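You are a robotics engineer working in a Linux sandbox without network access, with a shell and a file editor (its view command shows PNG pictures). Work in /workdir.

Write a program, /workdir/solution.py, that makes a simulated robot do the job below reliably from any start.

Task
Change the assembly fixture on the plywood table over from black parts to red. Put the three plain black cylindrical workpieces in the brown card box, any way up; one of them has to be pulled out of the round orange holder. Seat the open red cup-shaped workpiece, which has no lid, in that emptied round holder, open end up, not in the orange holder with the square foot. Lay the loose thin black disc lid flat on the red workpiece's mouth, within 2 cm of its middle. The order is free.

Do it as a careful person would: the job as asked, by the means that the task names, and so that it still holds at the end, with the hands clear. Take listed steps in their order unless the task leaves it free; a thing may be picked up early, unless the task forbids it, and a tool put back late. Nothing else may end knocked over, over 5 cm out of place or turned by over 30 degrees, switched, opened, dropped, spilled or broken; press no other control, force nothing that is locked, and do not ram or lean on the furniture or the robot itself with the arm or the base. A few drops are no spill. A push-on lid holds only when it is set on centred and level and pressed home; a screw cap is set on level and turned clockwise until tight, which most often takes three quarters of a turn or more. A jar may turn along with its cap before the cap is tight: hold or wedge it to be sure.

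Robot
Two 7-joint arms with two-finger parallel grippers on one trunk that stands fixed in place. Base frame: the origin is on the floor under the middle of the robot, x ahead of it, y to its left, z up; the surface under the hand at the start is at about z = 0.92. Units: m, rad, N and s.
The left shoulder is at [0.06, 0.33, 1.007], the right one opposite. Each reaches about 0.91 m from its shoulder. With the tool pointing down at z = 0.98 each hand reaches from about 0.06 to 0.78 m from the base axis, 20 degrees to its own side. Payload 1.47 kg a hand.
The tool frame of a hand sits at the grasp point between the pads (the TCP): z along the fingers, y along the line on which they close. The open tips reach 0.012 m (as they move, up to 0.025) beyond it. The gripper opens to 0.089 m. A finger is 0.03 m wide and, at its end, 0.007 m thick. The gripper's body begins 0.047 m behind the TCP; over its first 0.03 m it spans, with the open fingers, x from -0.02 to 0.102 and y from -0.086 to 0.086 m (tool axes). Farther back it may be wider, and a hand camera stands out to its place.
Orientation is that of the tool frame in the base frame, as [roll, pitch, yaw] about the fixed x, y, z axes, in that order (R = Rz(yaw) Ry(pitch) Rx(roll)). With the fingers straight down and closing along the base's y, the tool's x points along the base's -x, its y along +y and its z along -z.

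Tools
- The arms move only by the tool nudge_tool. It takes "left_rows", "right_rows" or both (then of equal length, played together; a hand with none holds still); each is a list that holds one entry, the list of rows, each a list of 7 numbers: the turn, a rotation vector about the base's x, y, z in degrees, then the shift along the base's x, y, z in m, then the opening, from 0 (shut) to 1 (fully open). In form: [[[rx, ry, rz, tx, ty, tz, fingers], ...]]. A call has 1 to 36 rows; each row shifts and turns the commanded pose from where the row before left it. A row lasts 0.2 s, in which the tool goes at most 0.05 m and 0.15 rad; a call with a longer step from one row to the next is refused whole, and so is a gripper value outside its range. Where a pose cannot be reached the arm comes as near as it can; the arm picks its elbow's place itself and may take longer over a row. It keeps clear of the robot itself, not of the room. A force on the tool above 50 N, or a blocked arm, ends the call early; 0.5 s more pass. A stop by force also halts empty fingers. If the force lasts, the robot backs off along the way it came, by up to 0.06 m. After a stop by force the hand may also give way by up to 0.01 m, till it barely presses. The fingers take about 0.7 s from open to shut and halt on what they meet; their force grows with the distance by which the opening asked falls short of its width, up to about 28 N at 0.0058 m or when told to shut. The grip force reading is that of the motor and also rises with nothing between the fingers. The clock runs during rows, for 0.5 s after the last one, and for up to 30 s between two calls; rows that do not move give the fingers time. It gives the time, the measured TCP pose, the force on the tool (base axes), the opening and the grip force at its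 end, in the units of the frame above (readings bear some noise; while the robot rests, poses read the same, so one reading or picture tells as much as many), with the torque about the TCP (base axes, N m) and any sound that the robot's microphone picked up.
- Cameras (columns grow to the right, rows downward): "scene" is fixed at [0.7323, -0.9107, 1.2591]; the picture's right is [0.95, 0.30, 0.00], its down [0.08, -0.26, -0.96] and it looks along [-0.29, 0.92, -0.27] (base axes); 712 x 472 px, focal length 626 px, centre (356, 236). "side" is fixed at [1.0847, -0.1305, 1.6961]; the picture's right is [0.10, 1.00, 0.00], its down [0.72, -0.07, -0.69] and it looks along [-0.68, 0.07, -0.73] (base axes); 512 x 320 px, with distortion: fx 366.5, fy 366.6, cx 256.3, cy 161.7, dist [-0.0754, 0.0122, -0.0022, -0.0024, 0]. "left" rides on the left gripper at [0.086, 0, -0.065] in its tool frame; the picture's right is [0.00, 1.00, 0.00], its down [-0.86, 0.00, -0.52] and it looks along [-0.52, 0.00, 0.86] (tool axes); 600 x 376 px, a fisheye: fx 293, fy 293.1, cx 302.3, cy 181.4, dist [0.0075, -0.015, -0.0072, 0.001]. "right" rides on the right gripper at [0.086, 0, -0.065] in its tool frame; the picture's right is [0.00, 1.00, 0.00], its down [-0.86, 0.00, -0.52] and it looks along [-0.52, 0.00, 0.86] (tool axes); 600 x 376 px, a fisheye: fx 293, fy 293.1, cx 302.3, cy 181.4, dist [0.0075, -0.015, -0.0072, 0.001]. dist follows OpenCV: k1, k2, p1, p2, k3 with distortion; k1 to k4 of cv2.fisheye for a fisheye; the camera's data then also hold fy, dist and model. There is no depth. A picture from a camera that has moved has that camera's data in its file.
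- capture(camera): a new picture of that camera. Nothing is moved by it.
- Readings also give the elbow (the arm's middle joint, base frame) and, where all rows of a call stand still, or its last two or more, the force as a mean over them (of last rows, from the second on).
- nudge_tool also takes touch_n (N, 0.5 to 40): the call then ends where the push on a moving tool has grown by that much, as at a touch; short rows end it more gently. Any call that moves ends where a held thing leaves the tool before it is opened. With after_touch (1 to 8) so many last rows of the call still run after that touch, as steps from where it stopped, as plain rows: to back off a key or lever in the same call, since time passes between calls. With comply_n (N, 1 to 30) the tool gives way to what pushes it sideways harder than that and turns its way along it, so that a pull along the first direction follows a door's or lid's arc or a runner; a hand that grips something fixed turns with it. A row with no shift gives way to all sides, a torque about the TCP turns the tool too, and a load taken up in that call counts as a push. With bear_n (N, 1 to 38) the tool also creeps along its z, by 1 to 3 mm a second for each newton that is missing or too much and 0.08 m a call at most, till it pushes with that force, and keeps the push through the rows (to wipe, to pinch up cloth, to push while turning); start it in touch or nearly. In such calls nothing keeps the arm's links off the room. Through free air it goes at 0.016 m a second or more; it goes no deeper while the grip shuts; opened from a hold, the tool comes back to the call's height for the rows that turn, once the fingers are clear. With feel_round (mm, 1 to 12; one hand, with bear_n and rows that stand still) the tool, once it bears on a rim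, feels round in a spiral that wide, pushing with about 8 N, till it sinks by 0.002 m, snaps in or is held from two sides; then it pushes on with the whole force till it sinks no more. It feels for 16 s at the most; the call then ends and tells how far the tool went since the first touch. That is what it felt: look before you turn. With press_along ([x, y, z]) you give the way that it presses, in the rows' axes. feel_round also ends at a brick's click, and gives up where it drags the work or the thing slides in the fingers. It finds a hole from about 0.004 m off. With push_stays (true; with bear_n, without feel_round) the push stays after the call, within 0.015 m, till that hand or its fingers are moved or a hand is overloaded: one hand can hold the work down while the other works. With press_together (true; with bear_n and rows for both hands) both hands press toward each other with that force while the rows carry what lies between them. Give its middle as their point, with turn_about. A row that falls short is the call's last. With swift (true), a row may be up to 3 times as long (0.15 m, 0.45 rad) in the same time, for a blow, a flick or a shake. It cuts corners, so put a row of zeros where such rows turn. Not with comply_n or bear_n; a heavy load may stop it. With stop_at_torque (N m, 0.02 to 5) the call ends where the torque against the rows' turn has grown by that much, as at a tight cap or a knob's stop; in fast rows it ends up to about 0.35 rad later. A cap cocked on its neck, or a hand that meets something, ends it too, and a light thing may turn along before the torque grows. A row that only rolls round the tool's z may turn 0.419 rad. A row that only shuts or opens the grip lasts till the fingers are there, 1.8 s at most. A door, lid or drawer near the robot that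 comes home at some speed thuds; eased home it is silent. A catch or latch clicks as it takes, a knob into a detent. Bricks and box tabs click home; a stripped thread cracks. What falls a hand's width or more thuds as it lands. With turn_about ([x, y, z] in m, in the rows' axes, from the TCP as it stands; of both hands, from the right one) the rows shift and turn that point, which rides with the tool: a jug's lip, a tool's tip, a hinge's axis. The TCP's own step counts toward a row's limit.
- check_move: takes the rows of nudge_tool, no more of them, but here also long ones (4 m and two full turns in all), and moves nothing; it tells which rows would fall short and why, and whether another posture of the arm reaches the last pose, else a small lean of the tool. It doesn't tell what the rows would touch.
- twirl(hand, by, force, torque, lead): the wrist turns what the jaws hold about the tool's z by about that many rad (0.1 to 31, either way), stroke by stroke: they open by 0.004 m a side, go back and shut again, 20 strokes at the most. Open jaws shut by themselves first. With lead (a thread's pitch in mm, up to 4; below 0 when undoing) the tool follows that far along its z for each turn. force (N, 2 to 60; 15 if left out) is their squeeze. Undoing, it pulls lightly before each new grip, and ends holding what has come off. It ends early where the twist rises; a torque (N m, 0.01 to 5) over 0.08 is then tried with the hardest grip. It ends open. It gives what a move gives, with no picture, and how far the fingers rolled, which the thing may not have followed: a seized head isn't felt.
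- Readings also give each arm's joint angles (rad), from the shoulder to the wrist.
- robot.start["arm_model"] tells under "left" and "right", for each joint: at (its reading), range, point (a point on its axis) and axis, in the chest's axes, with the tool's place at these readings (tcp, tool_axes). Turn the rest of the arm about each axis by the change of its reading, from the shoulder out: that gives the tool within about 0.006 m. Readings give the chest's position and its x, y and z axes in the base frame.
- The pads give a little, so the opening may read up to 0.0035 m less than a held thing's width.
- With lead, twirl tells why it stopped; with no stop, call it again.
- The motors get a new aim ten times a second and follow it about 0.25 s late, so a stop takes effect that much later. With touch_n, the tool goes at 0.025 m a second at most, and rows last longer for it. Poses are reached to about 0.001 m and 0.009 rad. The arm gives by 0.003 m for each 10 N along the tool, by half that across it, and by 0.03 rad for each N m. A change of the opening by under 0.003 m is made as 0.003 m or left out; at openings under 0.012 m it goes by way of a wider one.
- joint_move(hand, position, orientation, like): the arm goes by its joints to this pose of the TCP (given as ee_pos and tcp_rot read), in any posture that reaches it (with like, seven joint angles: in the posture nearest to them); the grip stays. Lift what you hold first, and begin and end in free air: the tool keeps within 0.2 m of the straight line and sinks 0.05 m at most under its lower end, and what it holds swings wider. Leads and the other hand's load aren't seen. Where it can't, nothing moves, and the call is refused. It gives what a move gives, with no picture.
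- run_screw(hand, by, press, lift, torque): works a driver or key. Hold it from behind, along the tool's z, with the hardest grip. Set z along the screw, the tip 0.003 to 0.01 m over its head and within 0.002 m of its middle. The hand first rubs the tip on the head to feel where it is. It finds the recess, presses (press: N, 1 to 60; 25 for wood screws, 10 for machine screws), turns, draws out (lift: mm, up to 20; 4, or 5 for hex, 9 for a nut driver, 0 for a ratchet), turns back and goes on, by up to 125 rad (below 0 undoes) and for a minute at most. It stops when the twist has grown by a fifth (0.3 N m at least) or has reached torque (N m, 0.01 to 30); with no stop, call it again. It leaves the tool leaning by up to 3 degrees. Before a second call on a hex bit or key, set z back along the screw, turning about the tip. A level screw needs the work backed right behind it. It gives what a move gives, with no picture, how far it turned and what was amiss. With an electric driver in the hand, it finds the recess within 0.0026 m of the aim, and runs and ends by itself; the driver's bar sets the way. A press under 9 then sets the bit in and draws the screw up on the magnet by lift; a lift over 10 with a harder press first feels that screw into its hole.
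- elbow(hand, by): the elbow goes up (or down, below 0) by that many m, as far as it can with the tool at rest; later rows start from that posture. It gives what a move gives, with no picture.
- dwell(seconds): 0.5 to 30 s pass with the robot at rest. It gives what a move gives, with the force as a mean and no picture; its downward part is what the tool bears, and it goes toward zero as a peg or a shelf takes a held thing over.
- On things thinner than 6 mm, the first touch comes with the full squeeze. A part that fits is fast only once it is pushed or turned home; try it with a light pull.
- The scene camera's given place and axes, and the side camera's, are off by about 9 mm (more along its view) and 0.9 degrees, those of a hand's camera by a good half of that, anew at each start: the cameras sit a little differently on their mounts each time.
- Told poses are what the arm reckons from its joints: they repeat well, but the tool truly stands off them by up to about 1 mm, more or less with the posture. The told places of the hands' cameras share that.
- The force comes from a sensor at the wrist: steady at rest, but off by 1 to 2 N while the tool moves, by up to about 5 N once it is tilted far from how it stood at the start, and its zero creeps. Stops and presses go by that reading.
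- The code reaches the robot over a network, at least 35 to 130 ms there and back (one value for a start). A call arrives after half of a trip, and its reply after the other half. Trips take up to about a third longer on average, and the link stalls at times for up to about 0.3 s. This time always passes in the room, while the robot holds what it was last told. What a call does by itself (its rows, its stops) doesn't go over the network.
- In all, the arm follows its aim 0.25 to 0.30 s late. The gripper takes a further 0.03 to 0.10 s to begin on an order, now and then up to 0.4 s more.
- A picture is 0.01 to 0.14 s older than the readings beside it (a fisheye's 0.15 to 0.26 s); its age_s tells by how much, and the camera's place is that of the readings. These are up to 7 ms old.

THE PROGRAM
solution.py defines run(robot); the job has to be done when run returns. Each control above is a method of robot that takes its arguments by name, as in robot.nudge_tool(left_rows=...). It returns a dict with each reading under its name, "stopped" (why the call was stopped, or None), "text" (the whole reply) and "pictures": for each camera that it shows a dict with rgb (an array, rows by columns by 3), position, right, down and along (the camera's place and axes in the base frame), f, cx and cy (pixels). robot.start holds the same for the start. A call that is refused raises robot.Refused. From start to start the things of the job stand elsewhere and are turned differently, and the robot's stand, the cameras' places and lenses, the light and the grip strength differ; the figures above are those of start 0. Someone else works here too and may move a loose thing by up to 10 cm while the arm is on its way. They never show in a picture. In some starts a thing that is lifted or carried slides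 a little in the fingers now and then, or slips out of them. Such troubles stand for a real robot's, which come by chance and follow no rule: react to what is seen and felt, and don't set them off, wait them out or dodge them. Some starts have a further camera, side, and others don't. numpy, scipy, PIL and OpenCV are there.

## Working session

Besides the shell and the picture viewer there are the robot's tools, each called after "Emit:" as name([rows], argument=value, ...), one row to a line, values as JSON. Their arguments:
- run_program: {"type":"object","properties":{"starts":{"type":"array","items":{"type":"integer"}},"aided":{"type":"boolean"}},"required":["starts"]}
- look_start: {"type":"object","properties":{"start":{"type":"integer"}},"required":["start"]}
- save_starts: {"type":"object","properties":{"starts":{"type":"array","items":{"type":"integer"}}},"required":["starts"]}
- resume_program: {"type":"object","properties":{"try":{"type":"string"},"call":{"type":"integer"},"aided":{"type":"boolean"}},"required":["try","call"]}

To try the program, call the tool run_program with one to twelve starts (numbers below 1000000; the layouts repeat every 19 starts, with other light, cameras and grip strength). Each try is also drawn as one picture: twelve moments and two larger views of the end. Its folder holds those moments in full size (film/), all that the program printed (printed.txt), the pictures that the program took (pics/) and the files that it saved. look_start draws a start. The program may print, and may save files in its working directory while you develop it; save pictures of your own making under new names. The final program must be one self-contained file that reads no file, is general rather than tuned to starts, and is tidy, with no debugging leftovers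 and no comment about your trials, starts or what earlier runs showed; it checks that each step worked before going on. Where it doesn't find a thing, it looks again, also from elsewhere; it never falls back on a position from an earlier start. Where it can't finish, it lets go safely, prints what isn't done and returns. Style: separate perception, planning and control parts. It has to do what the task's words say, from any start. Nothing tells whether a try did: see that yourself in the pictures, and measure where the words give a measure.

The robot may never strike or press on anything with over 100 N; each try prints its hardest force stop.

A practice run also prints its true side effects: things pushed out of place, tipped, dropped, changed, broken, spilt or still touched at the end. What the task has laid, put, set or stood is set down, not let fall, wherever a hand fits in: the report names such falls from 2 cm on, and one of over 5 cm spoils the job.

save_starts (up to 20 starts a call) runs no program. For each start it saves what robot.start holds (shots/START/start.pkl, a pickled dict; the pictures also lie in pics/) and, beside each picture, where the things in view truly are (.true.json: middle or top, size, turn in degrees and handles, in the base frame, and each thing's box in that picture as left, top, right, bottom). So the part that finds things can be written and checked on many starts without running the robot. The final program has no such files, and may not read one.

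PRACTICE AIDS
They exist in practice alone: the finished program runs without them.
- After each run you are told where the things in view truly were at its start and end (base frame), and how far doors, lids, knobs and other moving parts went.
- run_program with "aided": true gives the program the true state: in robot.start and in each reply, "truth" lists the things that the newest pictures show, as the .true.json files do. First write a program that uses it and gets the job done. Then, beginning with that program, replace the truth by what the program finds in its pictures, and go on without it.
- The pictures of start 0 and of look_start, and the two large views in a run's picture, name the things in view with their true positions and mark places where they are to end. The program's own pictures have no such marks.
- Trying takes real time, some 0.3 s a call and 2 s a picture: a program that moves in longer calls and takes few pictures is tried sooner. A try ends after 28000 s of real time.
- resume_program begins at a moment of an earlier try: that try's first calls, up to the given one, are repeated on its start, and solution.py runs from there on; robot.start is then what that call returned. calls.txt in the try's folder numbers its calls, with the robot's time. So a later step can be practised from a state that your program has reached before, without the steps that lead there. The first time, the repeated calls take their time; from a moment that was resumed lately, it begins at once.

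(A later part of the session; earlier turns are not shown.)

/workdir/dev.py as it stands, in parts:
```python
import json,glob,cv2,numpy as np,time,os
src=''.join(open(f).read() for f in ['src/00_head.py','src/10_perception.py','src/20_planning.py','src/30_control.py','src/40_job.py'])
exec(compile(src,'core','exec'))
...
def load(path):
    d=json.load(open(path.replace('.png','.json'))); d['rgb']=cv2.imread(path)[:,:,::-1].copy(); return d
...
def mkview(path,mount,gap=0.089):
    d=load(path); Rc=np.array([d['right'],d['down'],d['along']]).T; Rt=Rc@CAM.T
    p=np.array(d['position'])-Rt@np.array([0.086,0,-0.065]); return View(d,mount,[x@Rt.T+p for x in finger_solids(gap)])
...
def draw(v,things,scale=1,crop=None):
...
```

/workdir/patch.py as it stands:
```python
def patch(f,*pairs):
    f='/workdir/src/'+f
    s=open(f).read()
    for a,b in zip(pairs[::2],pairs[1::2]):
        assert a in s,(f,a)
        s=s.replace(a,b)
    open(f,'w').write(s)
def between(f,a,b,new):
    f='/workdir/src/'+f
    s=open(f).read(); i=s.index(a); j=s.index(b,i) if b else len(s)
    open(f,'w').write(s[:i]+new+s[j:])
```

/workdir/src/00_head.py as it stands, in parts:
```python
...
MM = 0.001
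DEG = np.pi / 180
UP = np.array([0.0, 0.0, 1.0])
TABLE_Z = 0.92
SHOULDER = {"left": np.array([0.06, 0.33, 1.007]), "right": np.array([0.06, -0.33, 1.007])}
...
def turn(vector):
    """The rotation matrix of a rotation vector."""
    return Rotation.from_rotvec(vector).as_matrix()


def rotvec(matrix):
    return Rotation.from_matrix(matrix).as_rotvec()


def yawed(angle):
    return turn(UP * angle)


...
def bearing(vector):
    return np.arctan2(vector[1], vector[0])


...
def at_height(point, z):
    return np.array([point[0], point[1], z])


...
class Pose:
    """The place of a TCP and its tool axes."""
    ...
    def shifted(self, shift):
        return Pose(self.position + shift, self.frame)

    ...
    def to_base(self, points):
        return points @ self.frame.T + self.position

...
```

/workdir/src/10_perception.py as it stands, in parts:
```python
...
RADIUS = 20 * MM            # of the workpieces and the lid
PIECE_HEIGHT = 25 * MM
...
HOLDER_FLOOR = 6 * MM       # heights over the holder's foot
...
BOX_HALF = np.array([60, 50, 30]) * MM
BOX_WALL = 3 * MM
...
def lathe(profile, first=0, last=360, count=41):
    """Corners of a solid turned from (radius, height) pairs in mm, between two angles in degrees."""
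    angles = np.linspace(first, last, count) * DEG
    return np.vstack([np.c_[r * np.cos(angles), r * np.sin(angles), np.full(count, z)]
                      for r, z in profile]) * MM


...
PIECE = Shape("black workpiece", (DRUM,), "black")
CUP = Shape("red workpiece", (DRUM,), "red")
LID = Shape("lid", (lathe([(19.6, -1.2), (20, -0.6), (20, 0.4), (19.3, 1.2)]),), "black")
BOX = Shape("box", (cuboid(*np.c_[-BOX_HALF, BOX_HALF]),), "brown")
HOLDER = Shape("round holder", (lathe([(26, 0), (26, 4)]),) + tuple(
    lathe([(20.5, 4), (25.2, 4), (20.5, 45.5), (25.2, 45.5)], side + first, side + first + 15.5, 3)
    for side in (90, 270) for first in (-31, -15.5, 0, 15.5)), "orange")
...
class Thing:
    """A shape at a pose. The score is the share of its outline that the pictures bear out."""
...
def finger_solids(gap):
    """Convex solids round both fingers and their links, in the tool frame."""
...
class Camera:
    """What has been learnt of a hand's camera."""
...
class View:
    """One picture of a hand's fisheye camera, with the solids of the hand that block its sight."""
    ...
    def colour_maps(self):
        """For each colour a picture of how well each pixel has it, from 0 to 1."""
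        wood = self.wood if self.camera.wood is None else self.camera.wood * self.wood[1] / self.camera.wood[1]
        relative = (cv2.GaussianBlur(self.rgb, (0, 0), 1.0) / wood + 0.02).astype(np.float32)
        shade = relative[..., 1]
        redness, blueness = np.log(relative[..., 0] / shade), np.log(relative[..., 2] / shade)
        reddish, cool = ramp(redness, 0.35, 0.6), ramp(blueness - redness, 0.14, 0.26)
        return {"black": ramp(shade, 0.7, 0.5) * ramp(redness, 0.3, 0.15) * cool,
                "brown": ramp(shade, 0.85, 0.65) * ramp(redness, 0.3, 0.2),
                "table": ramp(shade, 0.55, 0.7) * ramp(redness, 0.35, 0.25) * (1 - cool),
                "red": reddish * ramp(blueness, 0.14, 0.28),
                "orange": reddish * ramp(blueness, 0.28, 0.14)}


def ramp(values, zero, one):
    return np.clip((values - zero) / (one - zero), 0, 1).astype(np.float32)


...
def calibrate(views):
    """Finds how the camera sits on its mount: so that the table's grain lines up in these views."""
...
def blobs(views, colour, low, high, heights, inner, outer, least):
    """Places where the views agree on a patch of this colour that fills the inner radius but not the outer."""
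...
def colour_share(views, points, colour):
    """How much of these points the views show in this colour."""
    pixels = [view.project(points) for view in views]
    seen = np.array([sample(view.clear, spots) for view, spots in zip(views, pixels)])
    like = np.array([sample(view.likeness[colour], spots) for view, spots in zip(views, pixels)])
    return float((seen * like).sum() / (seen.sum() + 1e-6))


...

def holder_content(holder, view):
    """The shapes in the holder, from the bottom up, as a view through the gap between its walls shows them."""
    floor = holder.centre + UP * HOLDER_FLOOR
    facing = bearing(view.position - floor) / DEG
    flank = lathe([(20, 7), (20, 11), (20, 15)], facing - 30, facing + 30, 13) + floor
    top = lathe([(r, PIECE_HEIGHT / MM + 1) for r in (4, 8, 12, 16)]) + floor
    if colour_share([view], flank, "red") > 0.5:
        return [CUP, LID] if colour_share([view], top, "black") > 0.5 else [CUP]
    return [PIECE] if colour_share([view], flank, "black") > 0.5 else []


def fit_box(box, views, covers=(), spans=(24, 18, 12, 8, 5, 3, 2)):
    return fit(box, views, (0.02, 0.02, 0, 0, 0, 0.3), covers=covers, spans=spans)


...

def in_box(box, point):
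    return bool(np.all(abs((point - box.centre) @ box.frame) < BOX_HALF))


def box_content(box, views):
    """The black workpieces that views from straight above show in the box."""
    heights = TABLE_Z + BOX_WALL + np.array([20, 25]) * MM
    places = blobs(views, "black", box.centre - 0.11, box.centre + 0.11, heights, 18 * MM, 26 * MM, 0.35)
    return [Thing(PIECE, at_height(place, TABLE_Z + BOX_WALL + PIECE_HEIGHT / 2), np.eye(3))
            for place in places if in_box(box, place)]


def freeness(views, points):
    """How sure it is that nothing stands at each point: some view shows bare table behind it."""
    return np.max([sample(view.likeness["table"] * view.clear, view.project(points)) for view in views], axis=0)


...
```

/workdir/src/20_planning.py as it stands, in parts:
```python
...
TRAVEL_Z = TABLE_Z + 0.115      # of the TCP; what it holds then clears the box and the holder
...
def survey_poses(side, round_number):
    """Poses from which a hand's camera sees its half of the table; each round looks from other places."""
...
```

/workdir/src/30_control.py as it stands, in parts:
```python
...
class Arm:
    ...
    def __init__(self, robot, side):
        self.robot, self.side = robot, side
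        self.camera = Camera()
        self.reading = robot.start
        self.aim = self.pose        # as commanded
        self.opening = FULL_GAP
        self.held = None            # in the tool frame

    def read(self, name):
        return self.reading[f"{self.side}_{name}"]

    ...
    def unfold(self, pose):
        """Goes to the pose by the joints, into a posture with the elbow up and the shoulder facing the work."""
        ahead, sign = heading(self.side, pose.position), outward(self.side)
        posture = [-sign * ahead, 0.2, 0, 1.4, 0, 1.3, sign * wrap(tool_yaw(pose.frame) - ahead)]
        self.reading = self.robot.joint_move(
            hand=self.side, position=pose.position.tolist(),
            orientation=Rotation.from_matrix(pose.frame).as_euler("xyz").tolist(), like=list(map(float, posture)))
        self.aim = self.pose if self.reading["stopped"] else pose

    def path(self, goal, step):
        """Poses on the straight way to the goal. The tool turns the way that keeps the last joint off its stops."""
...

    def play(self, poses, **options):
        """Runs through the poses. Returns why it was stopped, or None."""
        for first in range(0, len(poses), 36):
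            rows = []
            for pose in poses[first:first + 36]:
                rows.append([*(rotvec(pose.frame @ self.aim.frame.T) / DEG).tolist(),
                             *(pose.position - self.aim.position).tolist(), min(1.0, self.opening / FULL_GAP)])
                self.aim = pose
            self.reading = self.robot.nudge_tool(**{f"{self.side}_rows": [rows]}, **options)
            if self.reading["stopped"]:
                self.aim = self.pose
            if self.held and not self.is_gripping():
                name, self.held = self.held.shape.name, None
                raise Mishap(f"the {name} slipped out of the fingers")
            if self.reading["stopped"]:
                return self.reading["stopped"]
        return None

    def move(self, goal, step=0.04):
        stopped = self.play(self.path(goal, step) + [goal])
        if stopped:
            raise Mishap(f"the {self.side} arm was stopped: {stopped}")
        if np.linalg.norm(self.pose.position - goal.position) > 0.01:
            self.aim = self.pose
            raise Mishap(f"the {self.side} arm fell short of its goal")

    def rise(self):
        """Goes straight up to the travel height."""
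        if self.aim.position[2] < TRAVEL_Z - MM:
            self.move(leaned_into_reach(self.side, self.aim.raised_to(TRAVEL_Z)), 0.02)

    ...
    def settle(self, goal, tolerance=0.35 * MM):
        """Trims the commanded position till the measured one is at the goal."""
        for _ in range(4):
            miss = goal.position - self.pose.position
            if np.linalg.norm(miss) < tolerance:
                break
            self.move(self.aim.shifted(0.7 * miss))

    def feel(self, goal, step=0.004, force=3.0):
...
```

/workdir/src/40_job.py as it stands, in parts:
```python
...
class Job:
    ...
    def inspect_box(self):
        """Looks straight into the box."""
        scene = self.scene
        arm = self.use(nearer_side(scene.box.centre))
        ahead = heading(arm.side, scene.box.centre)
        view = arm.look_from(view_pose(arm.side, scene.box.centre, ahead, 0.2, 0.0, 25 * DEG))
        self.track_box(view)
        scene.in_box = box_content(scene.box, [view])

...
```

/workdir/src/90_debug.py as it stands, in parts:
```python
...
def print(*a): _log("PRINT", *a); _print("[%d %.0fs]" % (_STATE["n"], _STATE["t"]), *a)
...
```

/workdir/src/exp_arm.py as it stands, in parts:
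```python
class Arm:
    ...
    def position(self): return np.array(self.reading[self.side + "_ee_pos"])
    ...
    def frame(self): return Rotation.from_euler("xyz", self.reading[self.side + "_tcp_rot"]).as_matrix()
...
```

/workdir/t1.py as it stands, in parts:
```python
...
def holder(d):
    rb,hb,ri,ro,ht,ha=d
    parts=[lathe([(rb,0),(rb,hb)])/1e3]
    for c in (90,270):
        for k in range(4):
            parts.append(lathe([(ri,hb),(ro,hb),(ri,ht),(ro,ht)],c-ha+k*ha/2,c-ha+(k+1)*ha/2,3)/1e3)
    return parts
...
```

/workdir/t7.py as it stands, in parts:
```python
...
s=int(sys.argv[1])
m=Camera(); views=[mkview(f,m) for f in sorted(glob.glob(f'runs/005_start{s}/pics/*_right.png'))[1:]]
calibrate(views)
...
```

```bash
cd /workdir; head -40 runs/006_start0/log.txt | cut -c1-260
```

```text
 31  45.6 find_holder round[ 695.8 -218.5  927.3] tilt0.0@0 yaw-3.5 s0.86
 31  45.6 find_box box[ 595.3 -362.8  950. ] tilt0.0@0 yaw21.0 s0.90
 31  45.6 find_parts [red w[696.9 181.  932.2] tilt0.0@0 yaw0.0 s0.98, lid[ 581.8 -196.7  954.8] tilt18.2@139 yaw1.3 s0.97, black[449.5 108.7 931.9] tilt0.0@0 yaw0.0 s0.90, black[424.  144.1 932. ] tilt0.0@0 yaw0.0 s0.92]
 33  66.2 fit_box box[ 595.8 -363.1  950. ] tilt0.0@0 yaw20.9 s0.90
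 33  66.2 box_content [black[ 650.4 -377.9  935.5] tilt0.0@0 yaw0.0 s0.00, black[ 532.1 -349.7  935.5] tilt0.0@0 yaw0.0 s0.00, black[ 568.1 -408.8  935.5] tilt0.0@0 yaw0.0 s0.00]
 33  66.2 choose_grip [0.876, 1.510, 0.000]
 37  71.5 holder_content []
 37  71.5 fit_holder round[ 695.7 -218.5  927.5] tilt0.0@0 yaw-2.7 s0.57
 37  71.5 choose_grip None
 37  71.5 choose_grip [5.393, 0.032, 0.000]
 37  71.5 choose_grip None
 42  81.0 refit red w[697.1 180.4 932.3] tilt0.0@0 yaw0.0 s0.95
 44  85.0 l feel [-0.5  1.4 -1.1] -> False F [-0.1 -0.3  0.1] T [ 70. -40.  10.] gap 60.0 P[696.6 181.8 976.6] 
 45  85.0 refit red w[696.5 180.3 932.6] tilt0.0@0 yaw0.0 s0.99
 46  87.3 l feel [-0.2  1.7 -0.9] -> False F [-0.1  0.1 -0.1] T [-10.   0.   0.] gap 60.0 P[696.9 182.1 954.8] 
 50  91.2 l settle [0.4 0.2 0.5] -> None F [0.  0.2 0. ] T [-20. -10.   0.] gap 60.0 P[697.5 180.6 956.2] 
 52  93.7 l grip  -> None F [0.  0.2 0.1] T [-30. -20. -10.] gap 38.4 P[697.5 180.6 956.2] red w[-0.4  0.  23.9] tilt0.2@90 yaw1.6 s0.95
 55  96.8 fit_held red w[-1.   1.1 24.3] tilt2.6@5 yaw1.6 s1.00
 55  96.8 choose_free_spot [548.  68. 920.]
 57 102.5 l feel [-0.3  0.9 -0.9] -> False F [0.  0.1 0. ] T [  0. -20. -10.] gap 38.4 P[548.2  69.9 964.9] red w[-1.   1.1 24.3] tilt2.6@5 yaw1.6 s1.00
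 58 105.1 STOP stopped in row 10 (left hand): the force on the tool changed by as much as was asked; the commanded pose now lies on the row's line, as far along as t
 58 105.1 l feel [0.1 1.3 8.4] -> True F [ 0.1 -0.1 -0.2] T [ 30.   0. -10.] gap 38.4 P[548.6  70.3 956.2] red w[-1.   1.1 24.3] tilt2.6@5 yaw1.6 s1.00
 61 109.0 choose_grip [0.000, 0.686, 0.000]
 66 120.2 refit red w[548.4  69.8 933.2] tilt0.0@0 yaw0.0 s0.99
 68 124.2 r feel [-0.6 -2.3 -0.5] -> False F [0.1 0.1 0.5] T [-20.   0.   0.] gap 60.0 P[547.8  67.5 978. ] 
 69 124.2 refit red w[548.2  69.9 933. ] tilt0.0@0 yaw0.0 s0.94
 70 126.4 r feel [-0.9 -1.7 -0.9] -> False F [-0.6  0.5 -0.2] T [ -80. -100.   10.] gap 60.0 P[547.5  68.1 955.6] 
 73 129.5 r settle [ 0.5 -0.1 -0.1] -> None F [-0.2  0.3  0. ] T [-40. -50.  10.] gap 60.0 P[548.9  69.7 956.4] 
 75 131.7 r grip  -> None F [-0.4  0.2  0.4] T [-10. -70.  10.] gap 38.8 P[548.9  69.6 956.6] red w[-0.2  0.  23.4] tilt0.1@168 yaw39.2 s0.99
 78 134.8 fit_held red w[-0.6  0.4 23.4] tilt1.5@1 yaw39.2 s1.00
 78 134.8 choose_grip [0.862, 1.523, 0.000]
 82 140.5 holder_content []
 82 140.5 fit_holder round[ 695.8 -219.9  928.6] tilt0.0@0 yaw-2.5 s0.54
 82 140.5 PRINT Looking again: the holder is not where it was.
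 82 140.5 choose_free_spot [ 654. -122.  920.]
 84 147.4 r feel [-1.4 -2.9 -1.1] -> False F [-0.1  0.5 -0.1] T [-100.  -10.    0.] gap 38.4 P[ 652.5 -124.5  963.8] red w[-0.6  0.4 23.4] tilt1.5@1 yaw39.2 s1.00
 85 148.9 STOP stopped in row 5 (right hand): the force on the tool changed by as much as was asked; the commanded pose now lies on the row's line, as far along as t
 85 148.9 r feel [-1.3 -2.5 15.7] -> True F [-0.3  0.3  0.6] T [-50. -30.  10.] gap 38.4 P[ 652.6 -124.1  962.6] red w[-0.6  0.4 23.4] tilt1.5@1 yaw39.2 s1.00
118 191.6 find_holder round[ 696.1 -218.7  927.4] tilt0.0@0 yaw176.9 s0.92
118 191.6 find_box box[ 595.4 -362.6  950. ] tilt0.0@0 yaw21.0 s0.68
```

```bash
cd /workdir && for d in runs/005_start*; do echo $d $(stat -c %y $d/calls.txt | cut -c12-19) $(stat -c %y $d/pics/005_left.png | cut -c12-19); done; cat > t8.py <<'EOF'
import pickle,sys,numpy as np
from scipy.spatial.transform import Rotation as R
np.set_printoptions(precision=1,suppress=True,linewidth=200)
rec=pickle.load(open(sys.argv[1]+'/rec.pkl','rb'))
cmd={};rot={}
seen=set()
for n,(name,k,r) in enumerate(rec[:int(sys.argv[2])]):
    if name=='joint_move': cmd[k['hand']]=np.array(k['position']); rot[k['hand']]=R.from_euler('xyz',k['orientation']); print(n,'jm',(np.array(r[k['hand']+'_ee_pos'])-cmd[k['hand']])*1000)
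    if name=='nudge_tool':
        s='left' if 'left_rows' in k else 'right'
        for row in k[s+'_rows'][0]: cmd[s]=cmd[s]+row[3:6]; rot[s]=R.from_rotvec(np.radians(row[:3]))*rot[s]
        e=(np.array(r[s+'_ee_pos'])-cmd[s])*1000; a=np.degrees((R.from_euler('xyz',r[s+'_tcp_rot'])*rot[s].inv()).as_rotvec())
        if s=='right': print(n,e,a,end=' | ')
        if r['stopped'] and r['stopped'][30:80] not in seen: seen.add(r['stopped'][30:80]); print('\n',r['stopped'])
print()
for name,k,r in rec:
    if r.get('stopped') and r['stopped'][30:80] not in seen: seen.add(r['stopped'][30:80]); print(r['stopped'])
EOF
python3 t8.py runs/006_start0 84
```

```text
runs/005_start1 00:00:00 00:00:00
runs/005_start10 00:00:00
runs/005_start13 00:00:00 00:00:00
runs/005_start2 00:00:00 00:00:00
runs/005_start3 00:00:00 00:00:00
runs/005_start4 00:00:00 00:00:00
runs/005_start5 00:00:00 00:00:00
runs/005_start6 00:00:00 00:00:00
runs/005_start7 00:00:00 00:00:00
runs/005_start8 00:00:00 00:00:00
1 jm [-0.6  0.8 -0.5]
2 jm [ 0.1 -0.7 -0.5]
18 [-0.2 -0.1 -0.2] [-0.1  0.1  0. ] | 20 [-0.1  0.2  0.1] [-0.1  0.1  0. ] | 22 [-0.1  0.2 -0.4] [-0.1  0.1  0. ] | 24 [-0.2 -0.8  0.5] [ 0.2  0.1 -0. ] | 26 [-0.4  0.  -0.6] [-0.2 -0.  -0. ] | 28 [ 0.1 -0.5 -0.2] [-0.2 -0.  -0. ] | 30 [-0.5 -0.7 -0.5] [ 0.   0.  -0.1] | 32 [ 0.6  0.  -0.2] [-0.2 -0.2  0.2] | 34 [ 0.8 -0.3 -0.2] [-0.2  0.   0. ] | 36 [-0.2 -0.6  0.2] [-0.  -0.2 -0. ] | 38 [-0.6 -1.1  0.2] [-0.1 -0.   0. ] | 
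 stopped in row 10 (left hand): the force on the tool changed by as much as was asked; the commanded pose now lies on the row's line, as far along as the tool got
63 [-0.9 -1.7 -1.1] [ 0.1  0.3 -0.1] | 65 [-0.5 -1.7 -0.6] [-0.1  0.1  0. ] | 67 [-0.9 -1.5 -1.5] [-0.   0.2 -0.1] | 68 [-0.6 -2.3 -0.5] [-0.1  0.1 -0.1] | 70 [-0.9 -1.7 -0.9] [-0.1  0.1 -0.1] | 71 [-1.  -1.9 -0.6] [-0.1  0.1 -0.1] | 72 [-1.3 -2.3 -0.5] [-0.1  0.1 -0.1] | 73 [-0.6 -2.2 -0.7] [-0.1  0.1 -0.1] | 74 [-0.6 -2.3 -0.5] [-0.1  0.1 -0.1] | 75 [-0.6 -2.3 -0.5] [-0.1  0.1 -0.1] | 76 [-0.9 -1.9 -1.2] [-0.1  0.1 -0.1] | 77 [-0.6 -2.3 -1.1] [-0.1  0.1 -0.1] | 79 [-0.8 -2.3 -1.3] [-0.   0.2 -0.1] | 81 [-0.7 -2.4 -0.4] [ 0.   0.1 -0.4] | 83 [-1.7 -2.4 -0. ] [0.  0.  0.1] | 
stopped in row 14 (right hand): the force on the tool changed by as much as was asked; the commanded pose now lies on the row's line, as far along as the tool got
stopped in row 1 (right hand): the held thing left the tool; the commanded pose is now the measured one
stopped in row 10 (right hand): the held thing left the tool; the commanded pose is now the measured onestat: cannot statx 'runs/005_start10/pics/005_left.png': No such file or directory
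```

```bash
cd /workdir && grep -n -E "STOP|PRINT|holder_content|fit_holder" runs/006_start0/log.txt | cut -c1-150 | tail -36; ls runs/006_start0/pics/*.png | xargs -n1 basename | sed 's/_right.png/r/;s/_left.png/l/' | head -50 | tr '\n' ' '
```

```text
21: 58 105.1 STOP stopped in row 10 (left hand): the force on the tool changed by as much as was asked; the commanded pose now lies on the row's line,
32: 82 140.5 holder_content []
33: 82 140.5 fit_holder round[ 695.8 -219.9  928.6] tilt0.0@0 yaw-2.5 s0.54
34: 82 140.5 PRINT Looking again: the holder is not where it was.
37: 85 148.9 STOP stopped in row 5 (right hand): the force on the tool changed by as much as was asked; the commanded pose now lies on the row's line,
45:124 212.3 holder_content []
46:124 212.3 fit_holder round[ 695.7 -218.8  927.5] tilt0.0@0 yaw177.9 s0.59
56:142 238.2 holder_content []
57:142 238.2 fit_holder round[ 696.1 -219.4  928.9] tilt0.0@0 yaw179.1 s0.52
58:142 238.2 PRINT Looking again: the holder is not where it was.
60:144 246.5 STOP stopped in row 14 (right hand): the force on the tool changed by as much as was asked; the commanded pose now lies on the row's line
62:144 246.5 PRINT Looking again: the right hand met something on its way.
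65:148 254.1 STOP stopped in row 4 (right hand): the force on the tool changed by as much as was asked; the commanded pose now lies on the row's line,
73:187 319.4 holder_content []
74:187 319.4 fit_holder round[ 695.4 -217.9  927. ] tilt0.0@0 yaw-3.7 s0.47
75:187 319.4 PRINT Looking again: the holder is not where it was.
82:223 382.1 holder_content []
83:223 382.1 fit_holder round[ 695.5 -219.1  927.9] tilt0.0@0 yaw176.9 s0.59
93:238 401.6 STOP stopped in row 1 (right hand): the held thing left the tool; the commanded pose is now the measured one
94:238 401.6 PRINT Looking again: the red workpiece slipped out of the fingers.
101:276 467.8 holder_content []
102:276 467.8 fit_holder round[ 695.6 -218.5  926.7] tilt0.0@0 yaw177.3 s0.67
112:297 496.2 holder_content []
113:297 496.2 fit_holder round[ 695.3 -218.7  926.4] tilt0.0@0 yaw177.8 s0.63
125:315 514.2 STOP stopped in row 6 (right hand): the force on the tool changed by as much as was asked; the commanded pose now lies on the row's line
127:315 514.2 PRINT Looking again: the right hand met something on its way.
130:319 523.9 STOP stopped in row 5 (right hand): the force on the tool changed by as much as was asked; the commanded pose now lies on the row's line
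138:358 593.2 holder_content []
139:358 593.2 fit_holder round[ 695.8 -218.3  927.5] tilt0.0@0 yaw-2.3 s0.61
149:376 619.3 holder_content []
150:376 619.3 fit_holder round[ 695.8 -217.6  927.8] tilt0.0@0 yaw-2.8 s0.64
162:394 637.6 STOP stopped in row 5 (right hand): the force on the tool changed by as much as was asked; the commanded pose now lies on the row's line
164:394 637.6 PRINT Looking again: the right hand met something on its way.
166:396 642.1 STOP stopped in row 10 (right hand): the held thing left the tool; the commanded pose is now the measured one
167:396 642.1 PRINT Looking again: the red workpiece slipped out of the fingers.
168:398 646.2 PRINT Not done: the red workpiece is not in the round holder; the lid is not on the red workpiece.
000l 000r 000_scene.png 000_side.png 005l 007l 009l 012l 014l 017l 019l 023r 025r 028r 030r 033r 035r 037r 040r 042r 045r 049l 051l 055l 067l 079r 081r 085r 095r 097r 100r 111l 113l 115l 117l 120l 122l 124l 128r 130r 132r 134r 137r 139r 141r 144r 146r 148r 150r 153r 
```

```bash
cd /workdir && cat >> dev.py <<'EOF'
import pickle
def views_of(run,upto=10**9,only=None):
    """call number -> View, with cameras calibrated as in the run"""
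    rec=pickle.load(open(run+'/rec.pkl','rb')); cams={s:Camera() for s in SHOULDER}; files={s:sorted(glob.glob(f'{run}/pics/*_{s}.png'))[1:] for s in SHOULDER}
    cache=run+'/cams.pkl'; cached=os.path.exists(cache)
    if cached:
        for s,(o,w) in pickle.load(open(cache,'rb')).items(): cams[s].offset,cams[s].wood,cams[s].calibrated=o,w,True
    count={s:0 for s in SHOULDER}; out={}; last=rec[0][2]; own={s:[] for s in SHOULDER}
    for n,(name,k,r) in enumerate(rec):
        if n>upto: break
        if name!='capture': last=r if 'left_ee_pos' in r else last; continue
        s=k['camera']; f=files[s][count[s]]; count[s]+=1
        if only is not None and n not in only and (cached or count[s]>NSURVEY): continue
        d=dict(r['pictures'][s]); d['rgb']=cv2.imread(f)[:,:,::-1].copy()
        P=Pose(np.array(last[s+'_ee_pos']),Rotation.from_euler('xyz',last[s+'_tcp_rot']).as_matrix())
        v=View(d,cams[s],[P.to_base(x) for x in finger_solids(last[s+'_finger_gap'])]); v.tool=P; v.file=f; v.side=s; out[n]=v
        if not cached and count[s]<=NSURVEY:
            own[s].append(v)
            if count[s]==NSURVEY: calibrate(own[s])
    if not cached: pickle.dump({s:(c.offset,c.wood) for s,c in cams.items()},open(cache,'wb'))
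    return out
NSURVEY=len(survey_poses('left',0))
def maps(v,keys=('black','table','red')):
    return (np.dstack([v.likeness[k] for k in keys])*255).astype(np.uint8)
def sheet(ims,cols,name='my/m.png'):
    ims=list(ims)
    while len(ims)%cols: ims.append(ims[0]*0)
    cv2.imwrite(name,np.vstack([np.hstack(ims[i:i+cols]) for i in range(0,len(ims),cols)]))
def label(im,t): cv2.putText(im,str(t),(3,14),0,0.5,(0,255,255),1); return im
EOF
cat > t9.py <<'EOF'
from dev import *
V=views_of('runs/006_start0',only={33,35,37,80,82})
h=Thing(HOLDER,np.array([.6957,-.2185,.9275]),yawed(-3*DEG))
ims=[]
for n in (33,35,37,80,82):
    v=V[n]; ims+=[label(draw(v,[h])[:,100:500].copy(),n)]
for n in (33,35,37,80,82): ims+=[maps(V[n],('black','table','orange'))[:,100:500]]
sheet([cv2.resize(i,None,fx=0.8,fy=0.8,interpolation=cv2.INTER_AREA) for i in ims],5)
EOF
python3 t9.py
```

```text
(no output)
```

View /workdir/my/m.png

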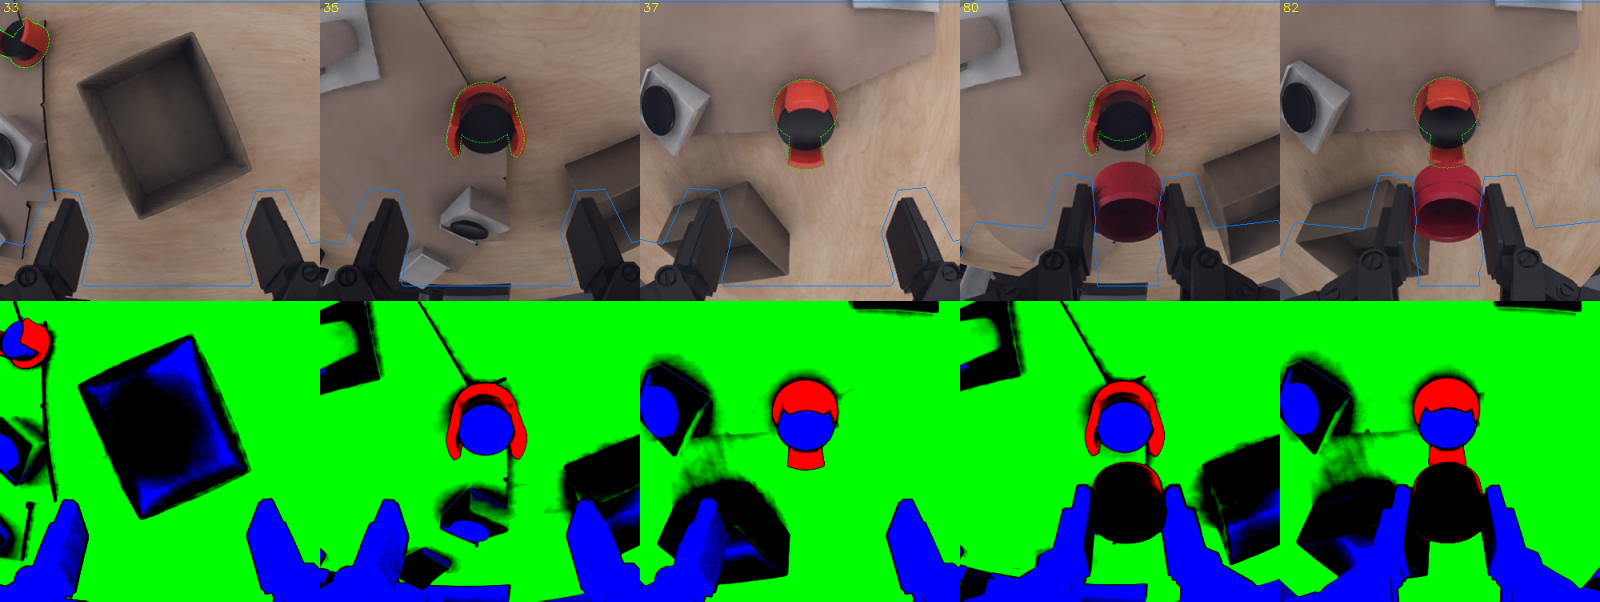

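```bash
cd /workdir && cat > t9.py <<'EOF'
from dev import *
V=views_of('runs/006_start0',only={33,35,80})
cam=V[33].camera
v=mkview('runs/004_start0/pics/103_right.png',cam)
ims=[]
for v in (v,V[33],V[35],V[80]):
    wood=cam.wood*v.wood[1]/cam.wood[1]
    rel=cv2.GaussianBlur(v.rgb,(0,0),1.5)/wood
    a=np.clip(rel[...,0]*400,0,255); b=np.clip((rel[...,2]-rel[...,0])*1200+60,0,255); c=np.clip((rel[...,2]-rel[...,1])*1200+60,0,255)
    ims.append(np.hstack([x[30:300,150:450] for x in (np.clip(v.rgb[...,::-1]*1.6,0,255),np.dstack([a]*3),np.dstack([b]*3),np.dstack([c]*3))]).astype(np.uint8))
    if len(ims)==1: print(rel[158,150:450:10].T.round(2))
sheet(ims,1)
EOF
python3 t9.py
```

```text
[[1.   1.   0.96 0.56 0.24 0.2  0.19 0.17 0.2  0.23 0.25 0.26 0.26 0.18 0.18 0.18 0.18 0.18 0.18 0.29 0.29 0.29 0.26 0.21 0.19 0.48 0.81 0.81 0.84 0.86]
 [1.   1.01 0.95 0.58 0.26 0.22 0.21 0.19 0.22 0.25 0.26 0.28 0.27 0.21 0.22 0.21 0.21 0.21 0.21 0.3  0.31 0.31 0.28 0.23 0.21 0.5  0.81 0.81 0.84 0.84]
 [0.98 1.   0.94 0.61 0.32 0.29 0.28 0.26 0.29 0.32 0.33 0.34 0.33 0.32 0.32 0.32 0.32 0.32 0.31 0.36 0.37 0.37 0.34 0.3  0.28 0.54 0.81 0.8  0.82 0.81]]
```

View /workdir/my/m.png

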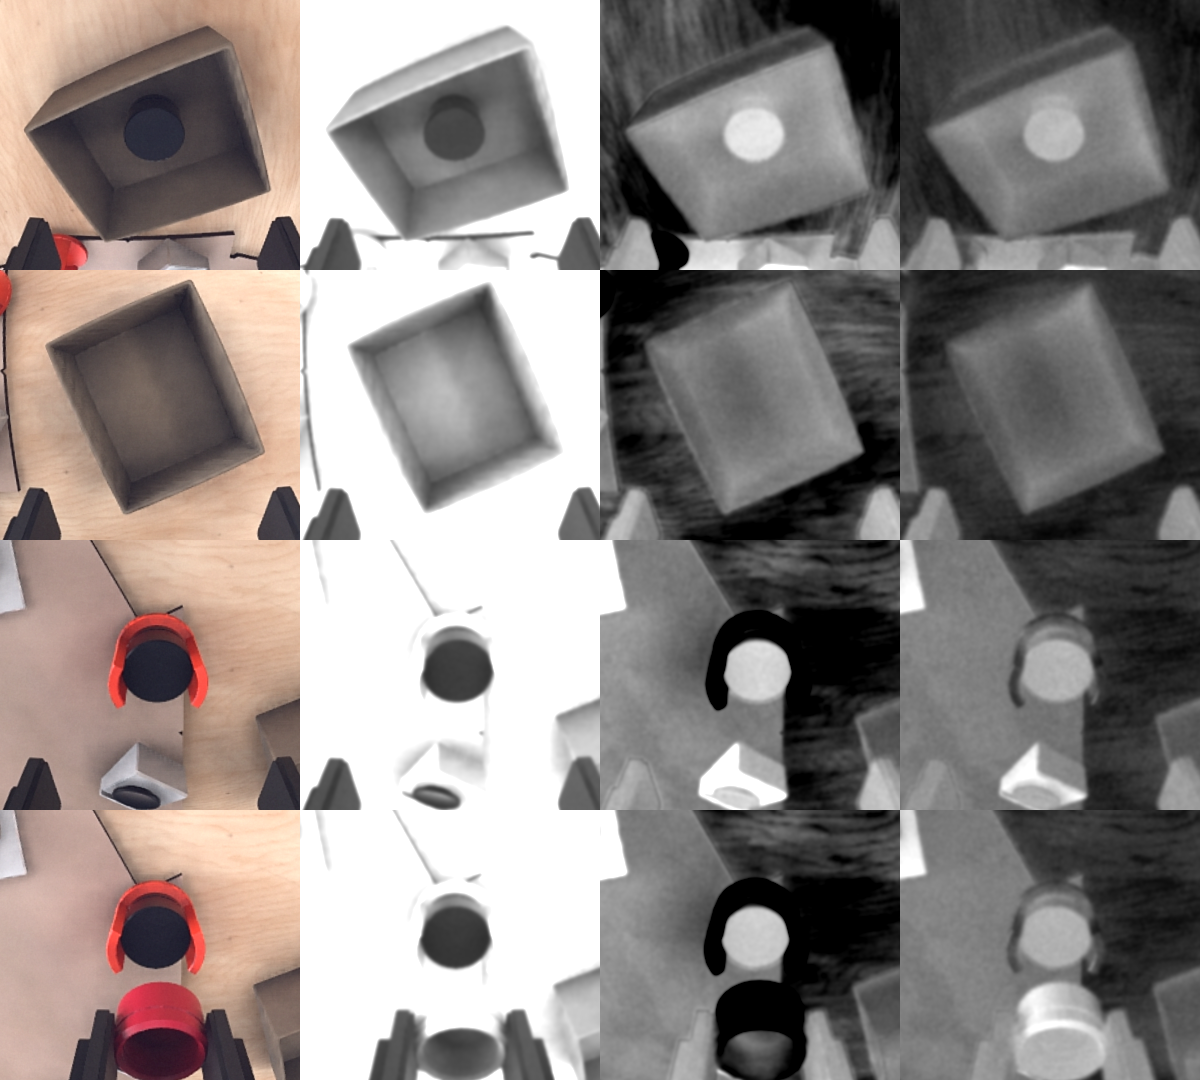

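```bash
cd /workdir && python3 - <<'EOF'
exec(open('patch.py').read())
patch('10_perception.py',
'''                "red": reddish * ramp(blueness, 0.14, 0.28),
''','''                "slate": ramp(relative[..., 2] - relative[..., 0], 0.0, 0.2),
                "bright": ramp(relative[..., 0], 0.0, 1.0),
                "red": reddish * ramp(blueness, 0.14, 0.28),
''')
between('10_perception.py','def holder_content','def fit_box','''def holder_content(holder, view):
    """The shapes in the holder, from the bottom up, as a view through the gap between its walls shows them."""
    floor = holder.centre + UP * HOLDER_FLOOR
    facing = bearing(view.position - floor) / DEG
    flank = lathe([(20, 12), (20, 15), (20, 18)], facing - 30, facing + 30, 13) + floor
    top = lathe([(radius, PIECE_HEIGHT / MM) for radius in (5, 9, 13, 17.5)]) + floor
    if colour_share([view], top, "black") > 0.5:
        return [CUP, LID] if colour_share([view], flank, "bright") > 0.5 else [PIECE]
    return [CUP] if colour_share([view], top, "red") > 0.5 else []


''')
between('10_perception.py','def box_content','def freeness','''def box_content(box, view):
    """The black workpieces that a view from straight above shows in the box; their tops are bluer than the card."""
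    floor = TABLE_Z + BOX_WALL
    places = blobs([view], "slate", box.centre - 0.11, box.centre + 0.11, [floor + PIECE_HEIGHT], 18 * MM, 25 * MM, 0.11)
    return [Thing(PIECE, at_height(place, floor + PIECE_HEIGHT / 2), np.eye(3))
            for place in places if in_box(box, place, RADIUS / 2)]


''')
patch('10_perception.py','''def in_box(box, point):
    return bool(np.all(abs((point - box.centre) @ box.frame) < BOX_HALF))''','''def in_box(box, point, margin=0.0):
    return bool(np.all(abs((point - box.centre) @ box.frame) < BOX_HALF - margin))''')
patch('40_job.py','box_content(scene.box, [view])','box_content(scene.box, view)')
patch('30_control.py','''            if self.reading["stopped"]:
                self.aim = self.pose
            if self.held''','''            self.follow(1.0 if self.reading["stopped"] else 0.35)
            if self.held''',
'''    def play(self''','''    def follow(self, share):
        """Corrects the reckoned aim by a share of what the measured pose differs from it."""
        pose, aim = self.pose, self.aim
        self.aim = Pose(aim.position + share * (pose.position - aim.position),
                        turn(share * rotvec(pose.frame @ aim.frame.T)) @ aim.frame)

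    def play(self''',
'''        self.aim = self.pose if self.reading["stopped"] else pose
''','''        self.aim = self.pose
''',
'''            miss = goal.position - self.pose.position
            if np.linalg.norm(miss) < tolerance:
                break
            self.move(self.aim.shifted(0.7 * miss))
''','''            if np.linalg.norm(goal.position - self.pose.position) < tolerance:
                break
            self.follow(0.5)
            self.move(goal)
''',
'''        if self.aim.position[2] < TRAVEL_Z - MM:''','''        if self.aim.position[2] < TRAVEL_Z - 3 * MM:''')
EOF
cat > t9.py <<'EOF'
from dev import *
V=views_of('runs/006_start0',only={33,35,80})
cam=V[33].camera
v=mkview('runs/004_start0/pics/103_right.png',cam)
box=Thing(BOX,np.array([.595,-.362,.95]),yawed(21*DEG))
print([p.centre for p in box_content(box,v)],box_content(box,V[33]))
h=Thing(HOLDER,np.array([.6957,-.2185,.9275]),yawed(-3*DEG))
for v in (V[35],V[80],mkview('runs/004_start0/pics/126_right.png',cam)):
    floor = h.centre + UP * HOLDER_FLOOR
    facing = bearing(v.position - floor) / DEG
    flank = lathe([(20, 12), (20, 15), (20, 18)], facing - 30, facing + 30, 13) + floor
    print([s.name for s in holder_content(h,v)],[round(colour_share([v],flank,c),2) for c in ('bright','red','orange')])
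v=V[80]; c=v.tool.to_base(np.array([0,0,0.0235+0.0125])); f=bearing(v.position-c)/DEG
print([round(colour_share([v],lathe([(20, 12), (20, 15), (20, 18)], f - 30, f + 30, 13)+c,k),2) for k in ('bright','red','orange')])
rec=pickle.load(open('runs/006_start0/rec.pkl','rb'))
for n in (237,238,239,394,395,396): print(n,rec[n][0],{k:v for k,v in rec[n][2].items() if k in('right_finger_gap','right_grip_force','right_ee_pos','right_ft_force')},[np.round(r,3).tolist() for r in rec[n][1].get('right_rows',[[]])[0][:1]])
EOF
python3 t9.py; sed -n '86,94p;158,167p' runs/006_start0/log.txt | cut -c1-220
```

```text
[array([ 0.6 , -0.36,  0.94]), array([ 0.56, -0.4 ,  0.94])] []
['black workpiece'] [0.37, 0.22, 0.1]
['black workpiece'] [0.38, 0.32, 0.12]
[] [0.85, 0.03, 0.97]
[0.77, 1.0, 0.0]
237 capture {} []
238 nudge_tool {'right_ee_pos': [0.574, -0.0807, 1.0338], 'right_ft_force': [0.3, 0.3, 0.2], 'right_finger_gap': 0.0, 'right_grip_force': 21.6} [[0.0, 0.0, -7.449, 0.014, -0.018, 0.0, 0.0]]
239 nudge_tool {'right_ee_pos': [0.5739, -0.0803, 1.0339], 'right_ft_force': [0.2, 0.2, 0.3], 'right_finger_gap': 0.06, 'right_grip_force': 0.0} [[0.0, 0.0, 0.0, 0.0, 0.0, 0.0, 0.674]]
394 nudge_tool {'right_ee_pos': [0.6934, -0.22, 0.9944], 'right_ft_force': [-0.1, 0.1, 0.0], 'right_finger_gap': 0.0388, 'right_grip_force': 27.6} [[0.0, 0.0, 0.0, 0.0, 0.0, -0.003, 0.0]]
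395 nudge_tool {'right_ee_pos': [0.6933, -0.2191, 1.035], 'right_ft_force': [-0.3, 0.0, -0.3], 'right_finger_gap': 0.0388, 'right_grip_force': 27.4} [[-0.0, -0.0, 0.0, 0.0, 0.0, 0.014, 0.0]]
396 nudge_tool {'right_ee_pos': [0.569, -0.0761, 1.0345], 'right_ft_force': [0.4, 0.5, 0.2], 'right_finger_gap': 0.0, 'right_grip_force': 22.8} [[-0.212, 0.112, -6.719, -0.014, 0.016, 0.0, 0.0]]
229 392.1 r feel [ 1.  -1.5 -1.2] -> False F [-0.1  0.1  0.1] T [-20. -30.   0.] gap 59.7 P[571.  -77.3 983.4] 
230 392.1 refit red w[569.8 -76.3 938.8] tilt0.0@0 yaw0.0 s0.97
231 394.4 r feel [ 0.9 -1.4 -1.3] -> False F [-0.1  0.5  0.5] T [-90. -40.  10.] gap 59.7 P[570.9 -77.2 961.3] 
232 395.3 r settle [ 0.2 -0.4  0. ] -> None F [0.  0.5 0.6] T [-80. -20.   0.] gap 59.7 P[570.2 -76.2 962.6] 
234 397.8 r grip  -> None F [0.1 0.4 0.3] T [-60.   0.   0.] gap 39.1 P[570.2 -76.4 962.8] red w[ 0.4  0.  23.6] tilt0.3@-90 yaw56.8 s0.97
237 401.0 fit_held red w[-0.4  0.1 23.7] tilt2.2@-8 yaw56.8 s1.00
237 401.0 choose_grip [4.798, 4.659, 0.000]
238 401.6 STOP stopped in row 1 (right hand): the held thing left the tool; the commanded pose is now the measured one
238 401.6 PRINT Looking again: the red workpiece slipped out of the fingers.
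389 632.6 r feel [-2.3 -0.2  0.3] -> False F [-0.5  0.3  0.1] T [ -70. -120.  -20.] gap 38.8 P[ 693.2 -223.9 1008. ] red w[-0.2 -0.1 23.2] tilt3.3@2 yaw56.7 s1.00
390 633.6 r feel [-2.3 -0.2 -0.3] -> False F [-0.5  0.3 -0.3] T [ -40. -110.  -30.] gap 38.8 P[ 693.3 -222.7 1006.1] red w[-0.2 -0.1 23.2] tilt3.3@2 yaw56.7 s1.00
391 634.5 r feel [-2.7  0.3  0.4] -> False F [-0.1  0.2 -0.2] T [-40. -40. -10.] gap 38.8 P[ 692.9 -221.1 1005.4] red w[-0.2 -0.1 23.2] tilt3.3@2 yaw56.7 s1.00
393 636.0 r feel [-2.5 -0.9 -0. ] -> False F [ 0.3  0.1 -0.1] T [-50.  10.   0.] gap 38.8 P[ 693.3 -219.7 1002.6] red w[-0.2 -0.1 23.2] tilt3.3@2 yaw56.7 s1.00
394 637.6 STOP stopped in row 5 (right hand): the force on the tool changed by as much as was asked; the commanded pose now lies on the row's line, as far along as t
394 637.6 r feel [-2.4 -1.2 21. ] -> True F [-0.1  0.1  0. ] T [-20. -40. -10.] gap 38.8 P[ 693.4 -220.   994.4] red w[-0.2 -0.1 23.2] tilt3.3@2 yaw56.7 s1.00
394 637.6 PRINT Looking again: the right hand met something on its way.
395 639.0 choose_free_spot [570. -76. 920.]
396 642.1 STOP stopped in row 10 (right hand): the held thing left the tool; the commanded pose is now the measured one
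396 642.1 PRINT Looking again: the red workpiece slipped out of the fingers.
```

```bash
cd /workdir && grep -E "find_parts|fit_held" runs/006_start0/log.txt | cut -c1-90; sed -n '114,126p' runs/006_start0/log.txt | cut -c1-130
```

```text
 31  45.6 find_parts [red w[696.9 181.  932.2] tilt0.0@0 yaw0.0 s0.98, lid[ 581.8 -196.7  
 55  96.8 fit_held red w[-1.   1.1 24.3] tilt2.6@5 yaw1.6 s1.00
 78 134.8 fit_held red w[-0.6  0.4 23.4] tilt1.5@1 yaw39.2 s1.00
118 191.6 find_parts [red w[ 654.  -123.6  939.2] tilt1.4@-9 yaw0.1 s1.00, lid[ 581.8 -196
138 233.3 fit_held red w[-0.1  0.6 23.5] tilt0.3@-1 yaw-19.4 s1.00
181 297.9 find_parts [lid[ 581.9 -196.8  955. ] tilt17.5@139 yaw1.1 s0.88, black[424.  144
217 358.2 find_parts [red w[570.  -75.5 939.2] tilt0.0@0 yaw0.0 s0.97, lid[ 581.6 -196.4  
237 401.0 fit_held red w[-0.4  0.1 23.7] tilt2.2@-8 yaw56.8 s1.00
270 444.4 find_parts [lid[ 581.8 -196.4  954.5] tilt18.2@137 yaw1.4 s0.93, red w[570.7 -76
293 491.1 fit_held red w[-1.   0.4 24.2] tilt1.1@-2 yaw26.2 s1.00
297 496.2 fit_held red w[-1.4 -0.2 24.5] tilt2.3@-1 yaw26.2 s1.00
352 567.4 find_parts [lid[ 581.5 -196.7  954.5] tilt17.9@139 yaw1.2 s0.98, red w[ 655.6 -1
372 613.6 fit_held red w[ 0.1  0.4 23.5] tilt2.3@2 yaw56.6 s1.00
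376 619.3 fit_held red w[-0.2 -0.1 23.2] tilt3.3@2 yaw56.7 s1.00
297 496.2 fit_held red w[-1.4 -0.2 24.5] tilt2.3@-1 yaw26.2 s1.00
297 496.2 choose_grip [0.408, 1.532, 0.000]
299 498.9 r feel [ 0.  -1.1  0.7] -> False F [-0.1 -0.2  0.1] T [ 20. -50.   0.] gap 38.4 P[ 695.4 -222.2 1018.7] red w[-1.4 -0.2 
304 502.9 r settle [-0.2  0.3  0. ] -> None F [ 0.   0.2 -0.2] T [-40. -30.   0.] gap 38.4 P[ 695.2 -220.8 1018. ] red w[-1.4 -0.2
305 504.7 r feel [ 0.4 -0.5  0.4] -> False F [ 0.   0.6 -0.1] T [-90. -20.   0.] gap 38.4 P[ 695.8 -221.2 1009.6] red w[-1.4 -0.2 
307 506.6 r settle [ 0.2  0.2 -0.4] -> None F [ 0.2  0.2 -0.4] T [-40.  10.   0.] gap 38.4 P[ 695.6 -220.5 1008.8] red w[-1.4 -0.2
308 508.2 r feel [ 0.3 -0.5  0.6] -> False F [0.2 0.1 0.2] T [-20.   0.   0.] gap 38.4 P[ 695.6 -225.2 1009.8] red w[-1.4 -0.2 24.
310 509.2 r feel [ 0.2 -0.5  0.4] -> False F [-0.2  0.2  0. ] T [-50. -50. -10.] gap 38.4 P[ 695.5 -223.9 1008.3] red w[-1.4 -0.2 
311 510.2 r feel [0.4 0.2 1. ] -> False F [-0.1  0.3 -0.2] T [-60. -50. -10.] gap 38.4 P[ 695.8 -221.9 1007.5] red w[-1.4 -0.2 24.
312 511.1 r feel [ 0.2 -0.7  0.9] -> False F [-0.1  0.5 -0.3] T [-80. -30. -10.] gap 38.4 P[ 695.6 -221.6 1006. ] red w[-1.4 -0.2 
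314 512.6 r feel [ 0.5 -0.2  0.5] -> False F [-0.2  0.  -0.2] T [-20. -80. -10.] gap 38.4 P[ 696.  -218.4 1003.2] red w[-1.4 -0.2 
315 514.2 STOP stopped in row 6 (right hand): the force on the tool changed by as much as was asked; the commanded pose now lies o
315 514.2 r feel [ 0.2 -0.4 21.3] -> True F [-0.2  0.5  0.3] T [-100.  -50.  -10.] gap 38.4 P[ 695.7 -218.6  994.8] red w[-1.4 -0.
```

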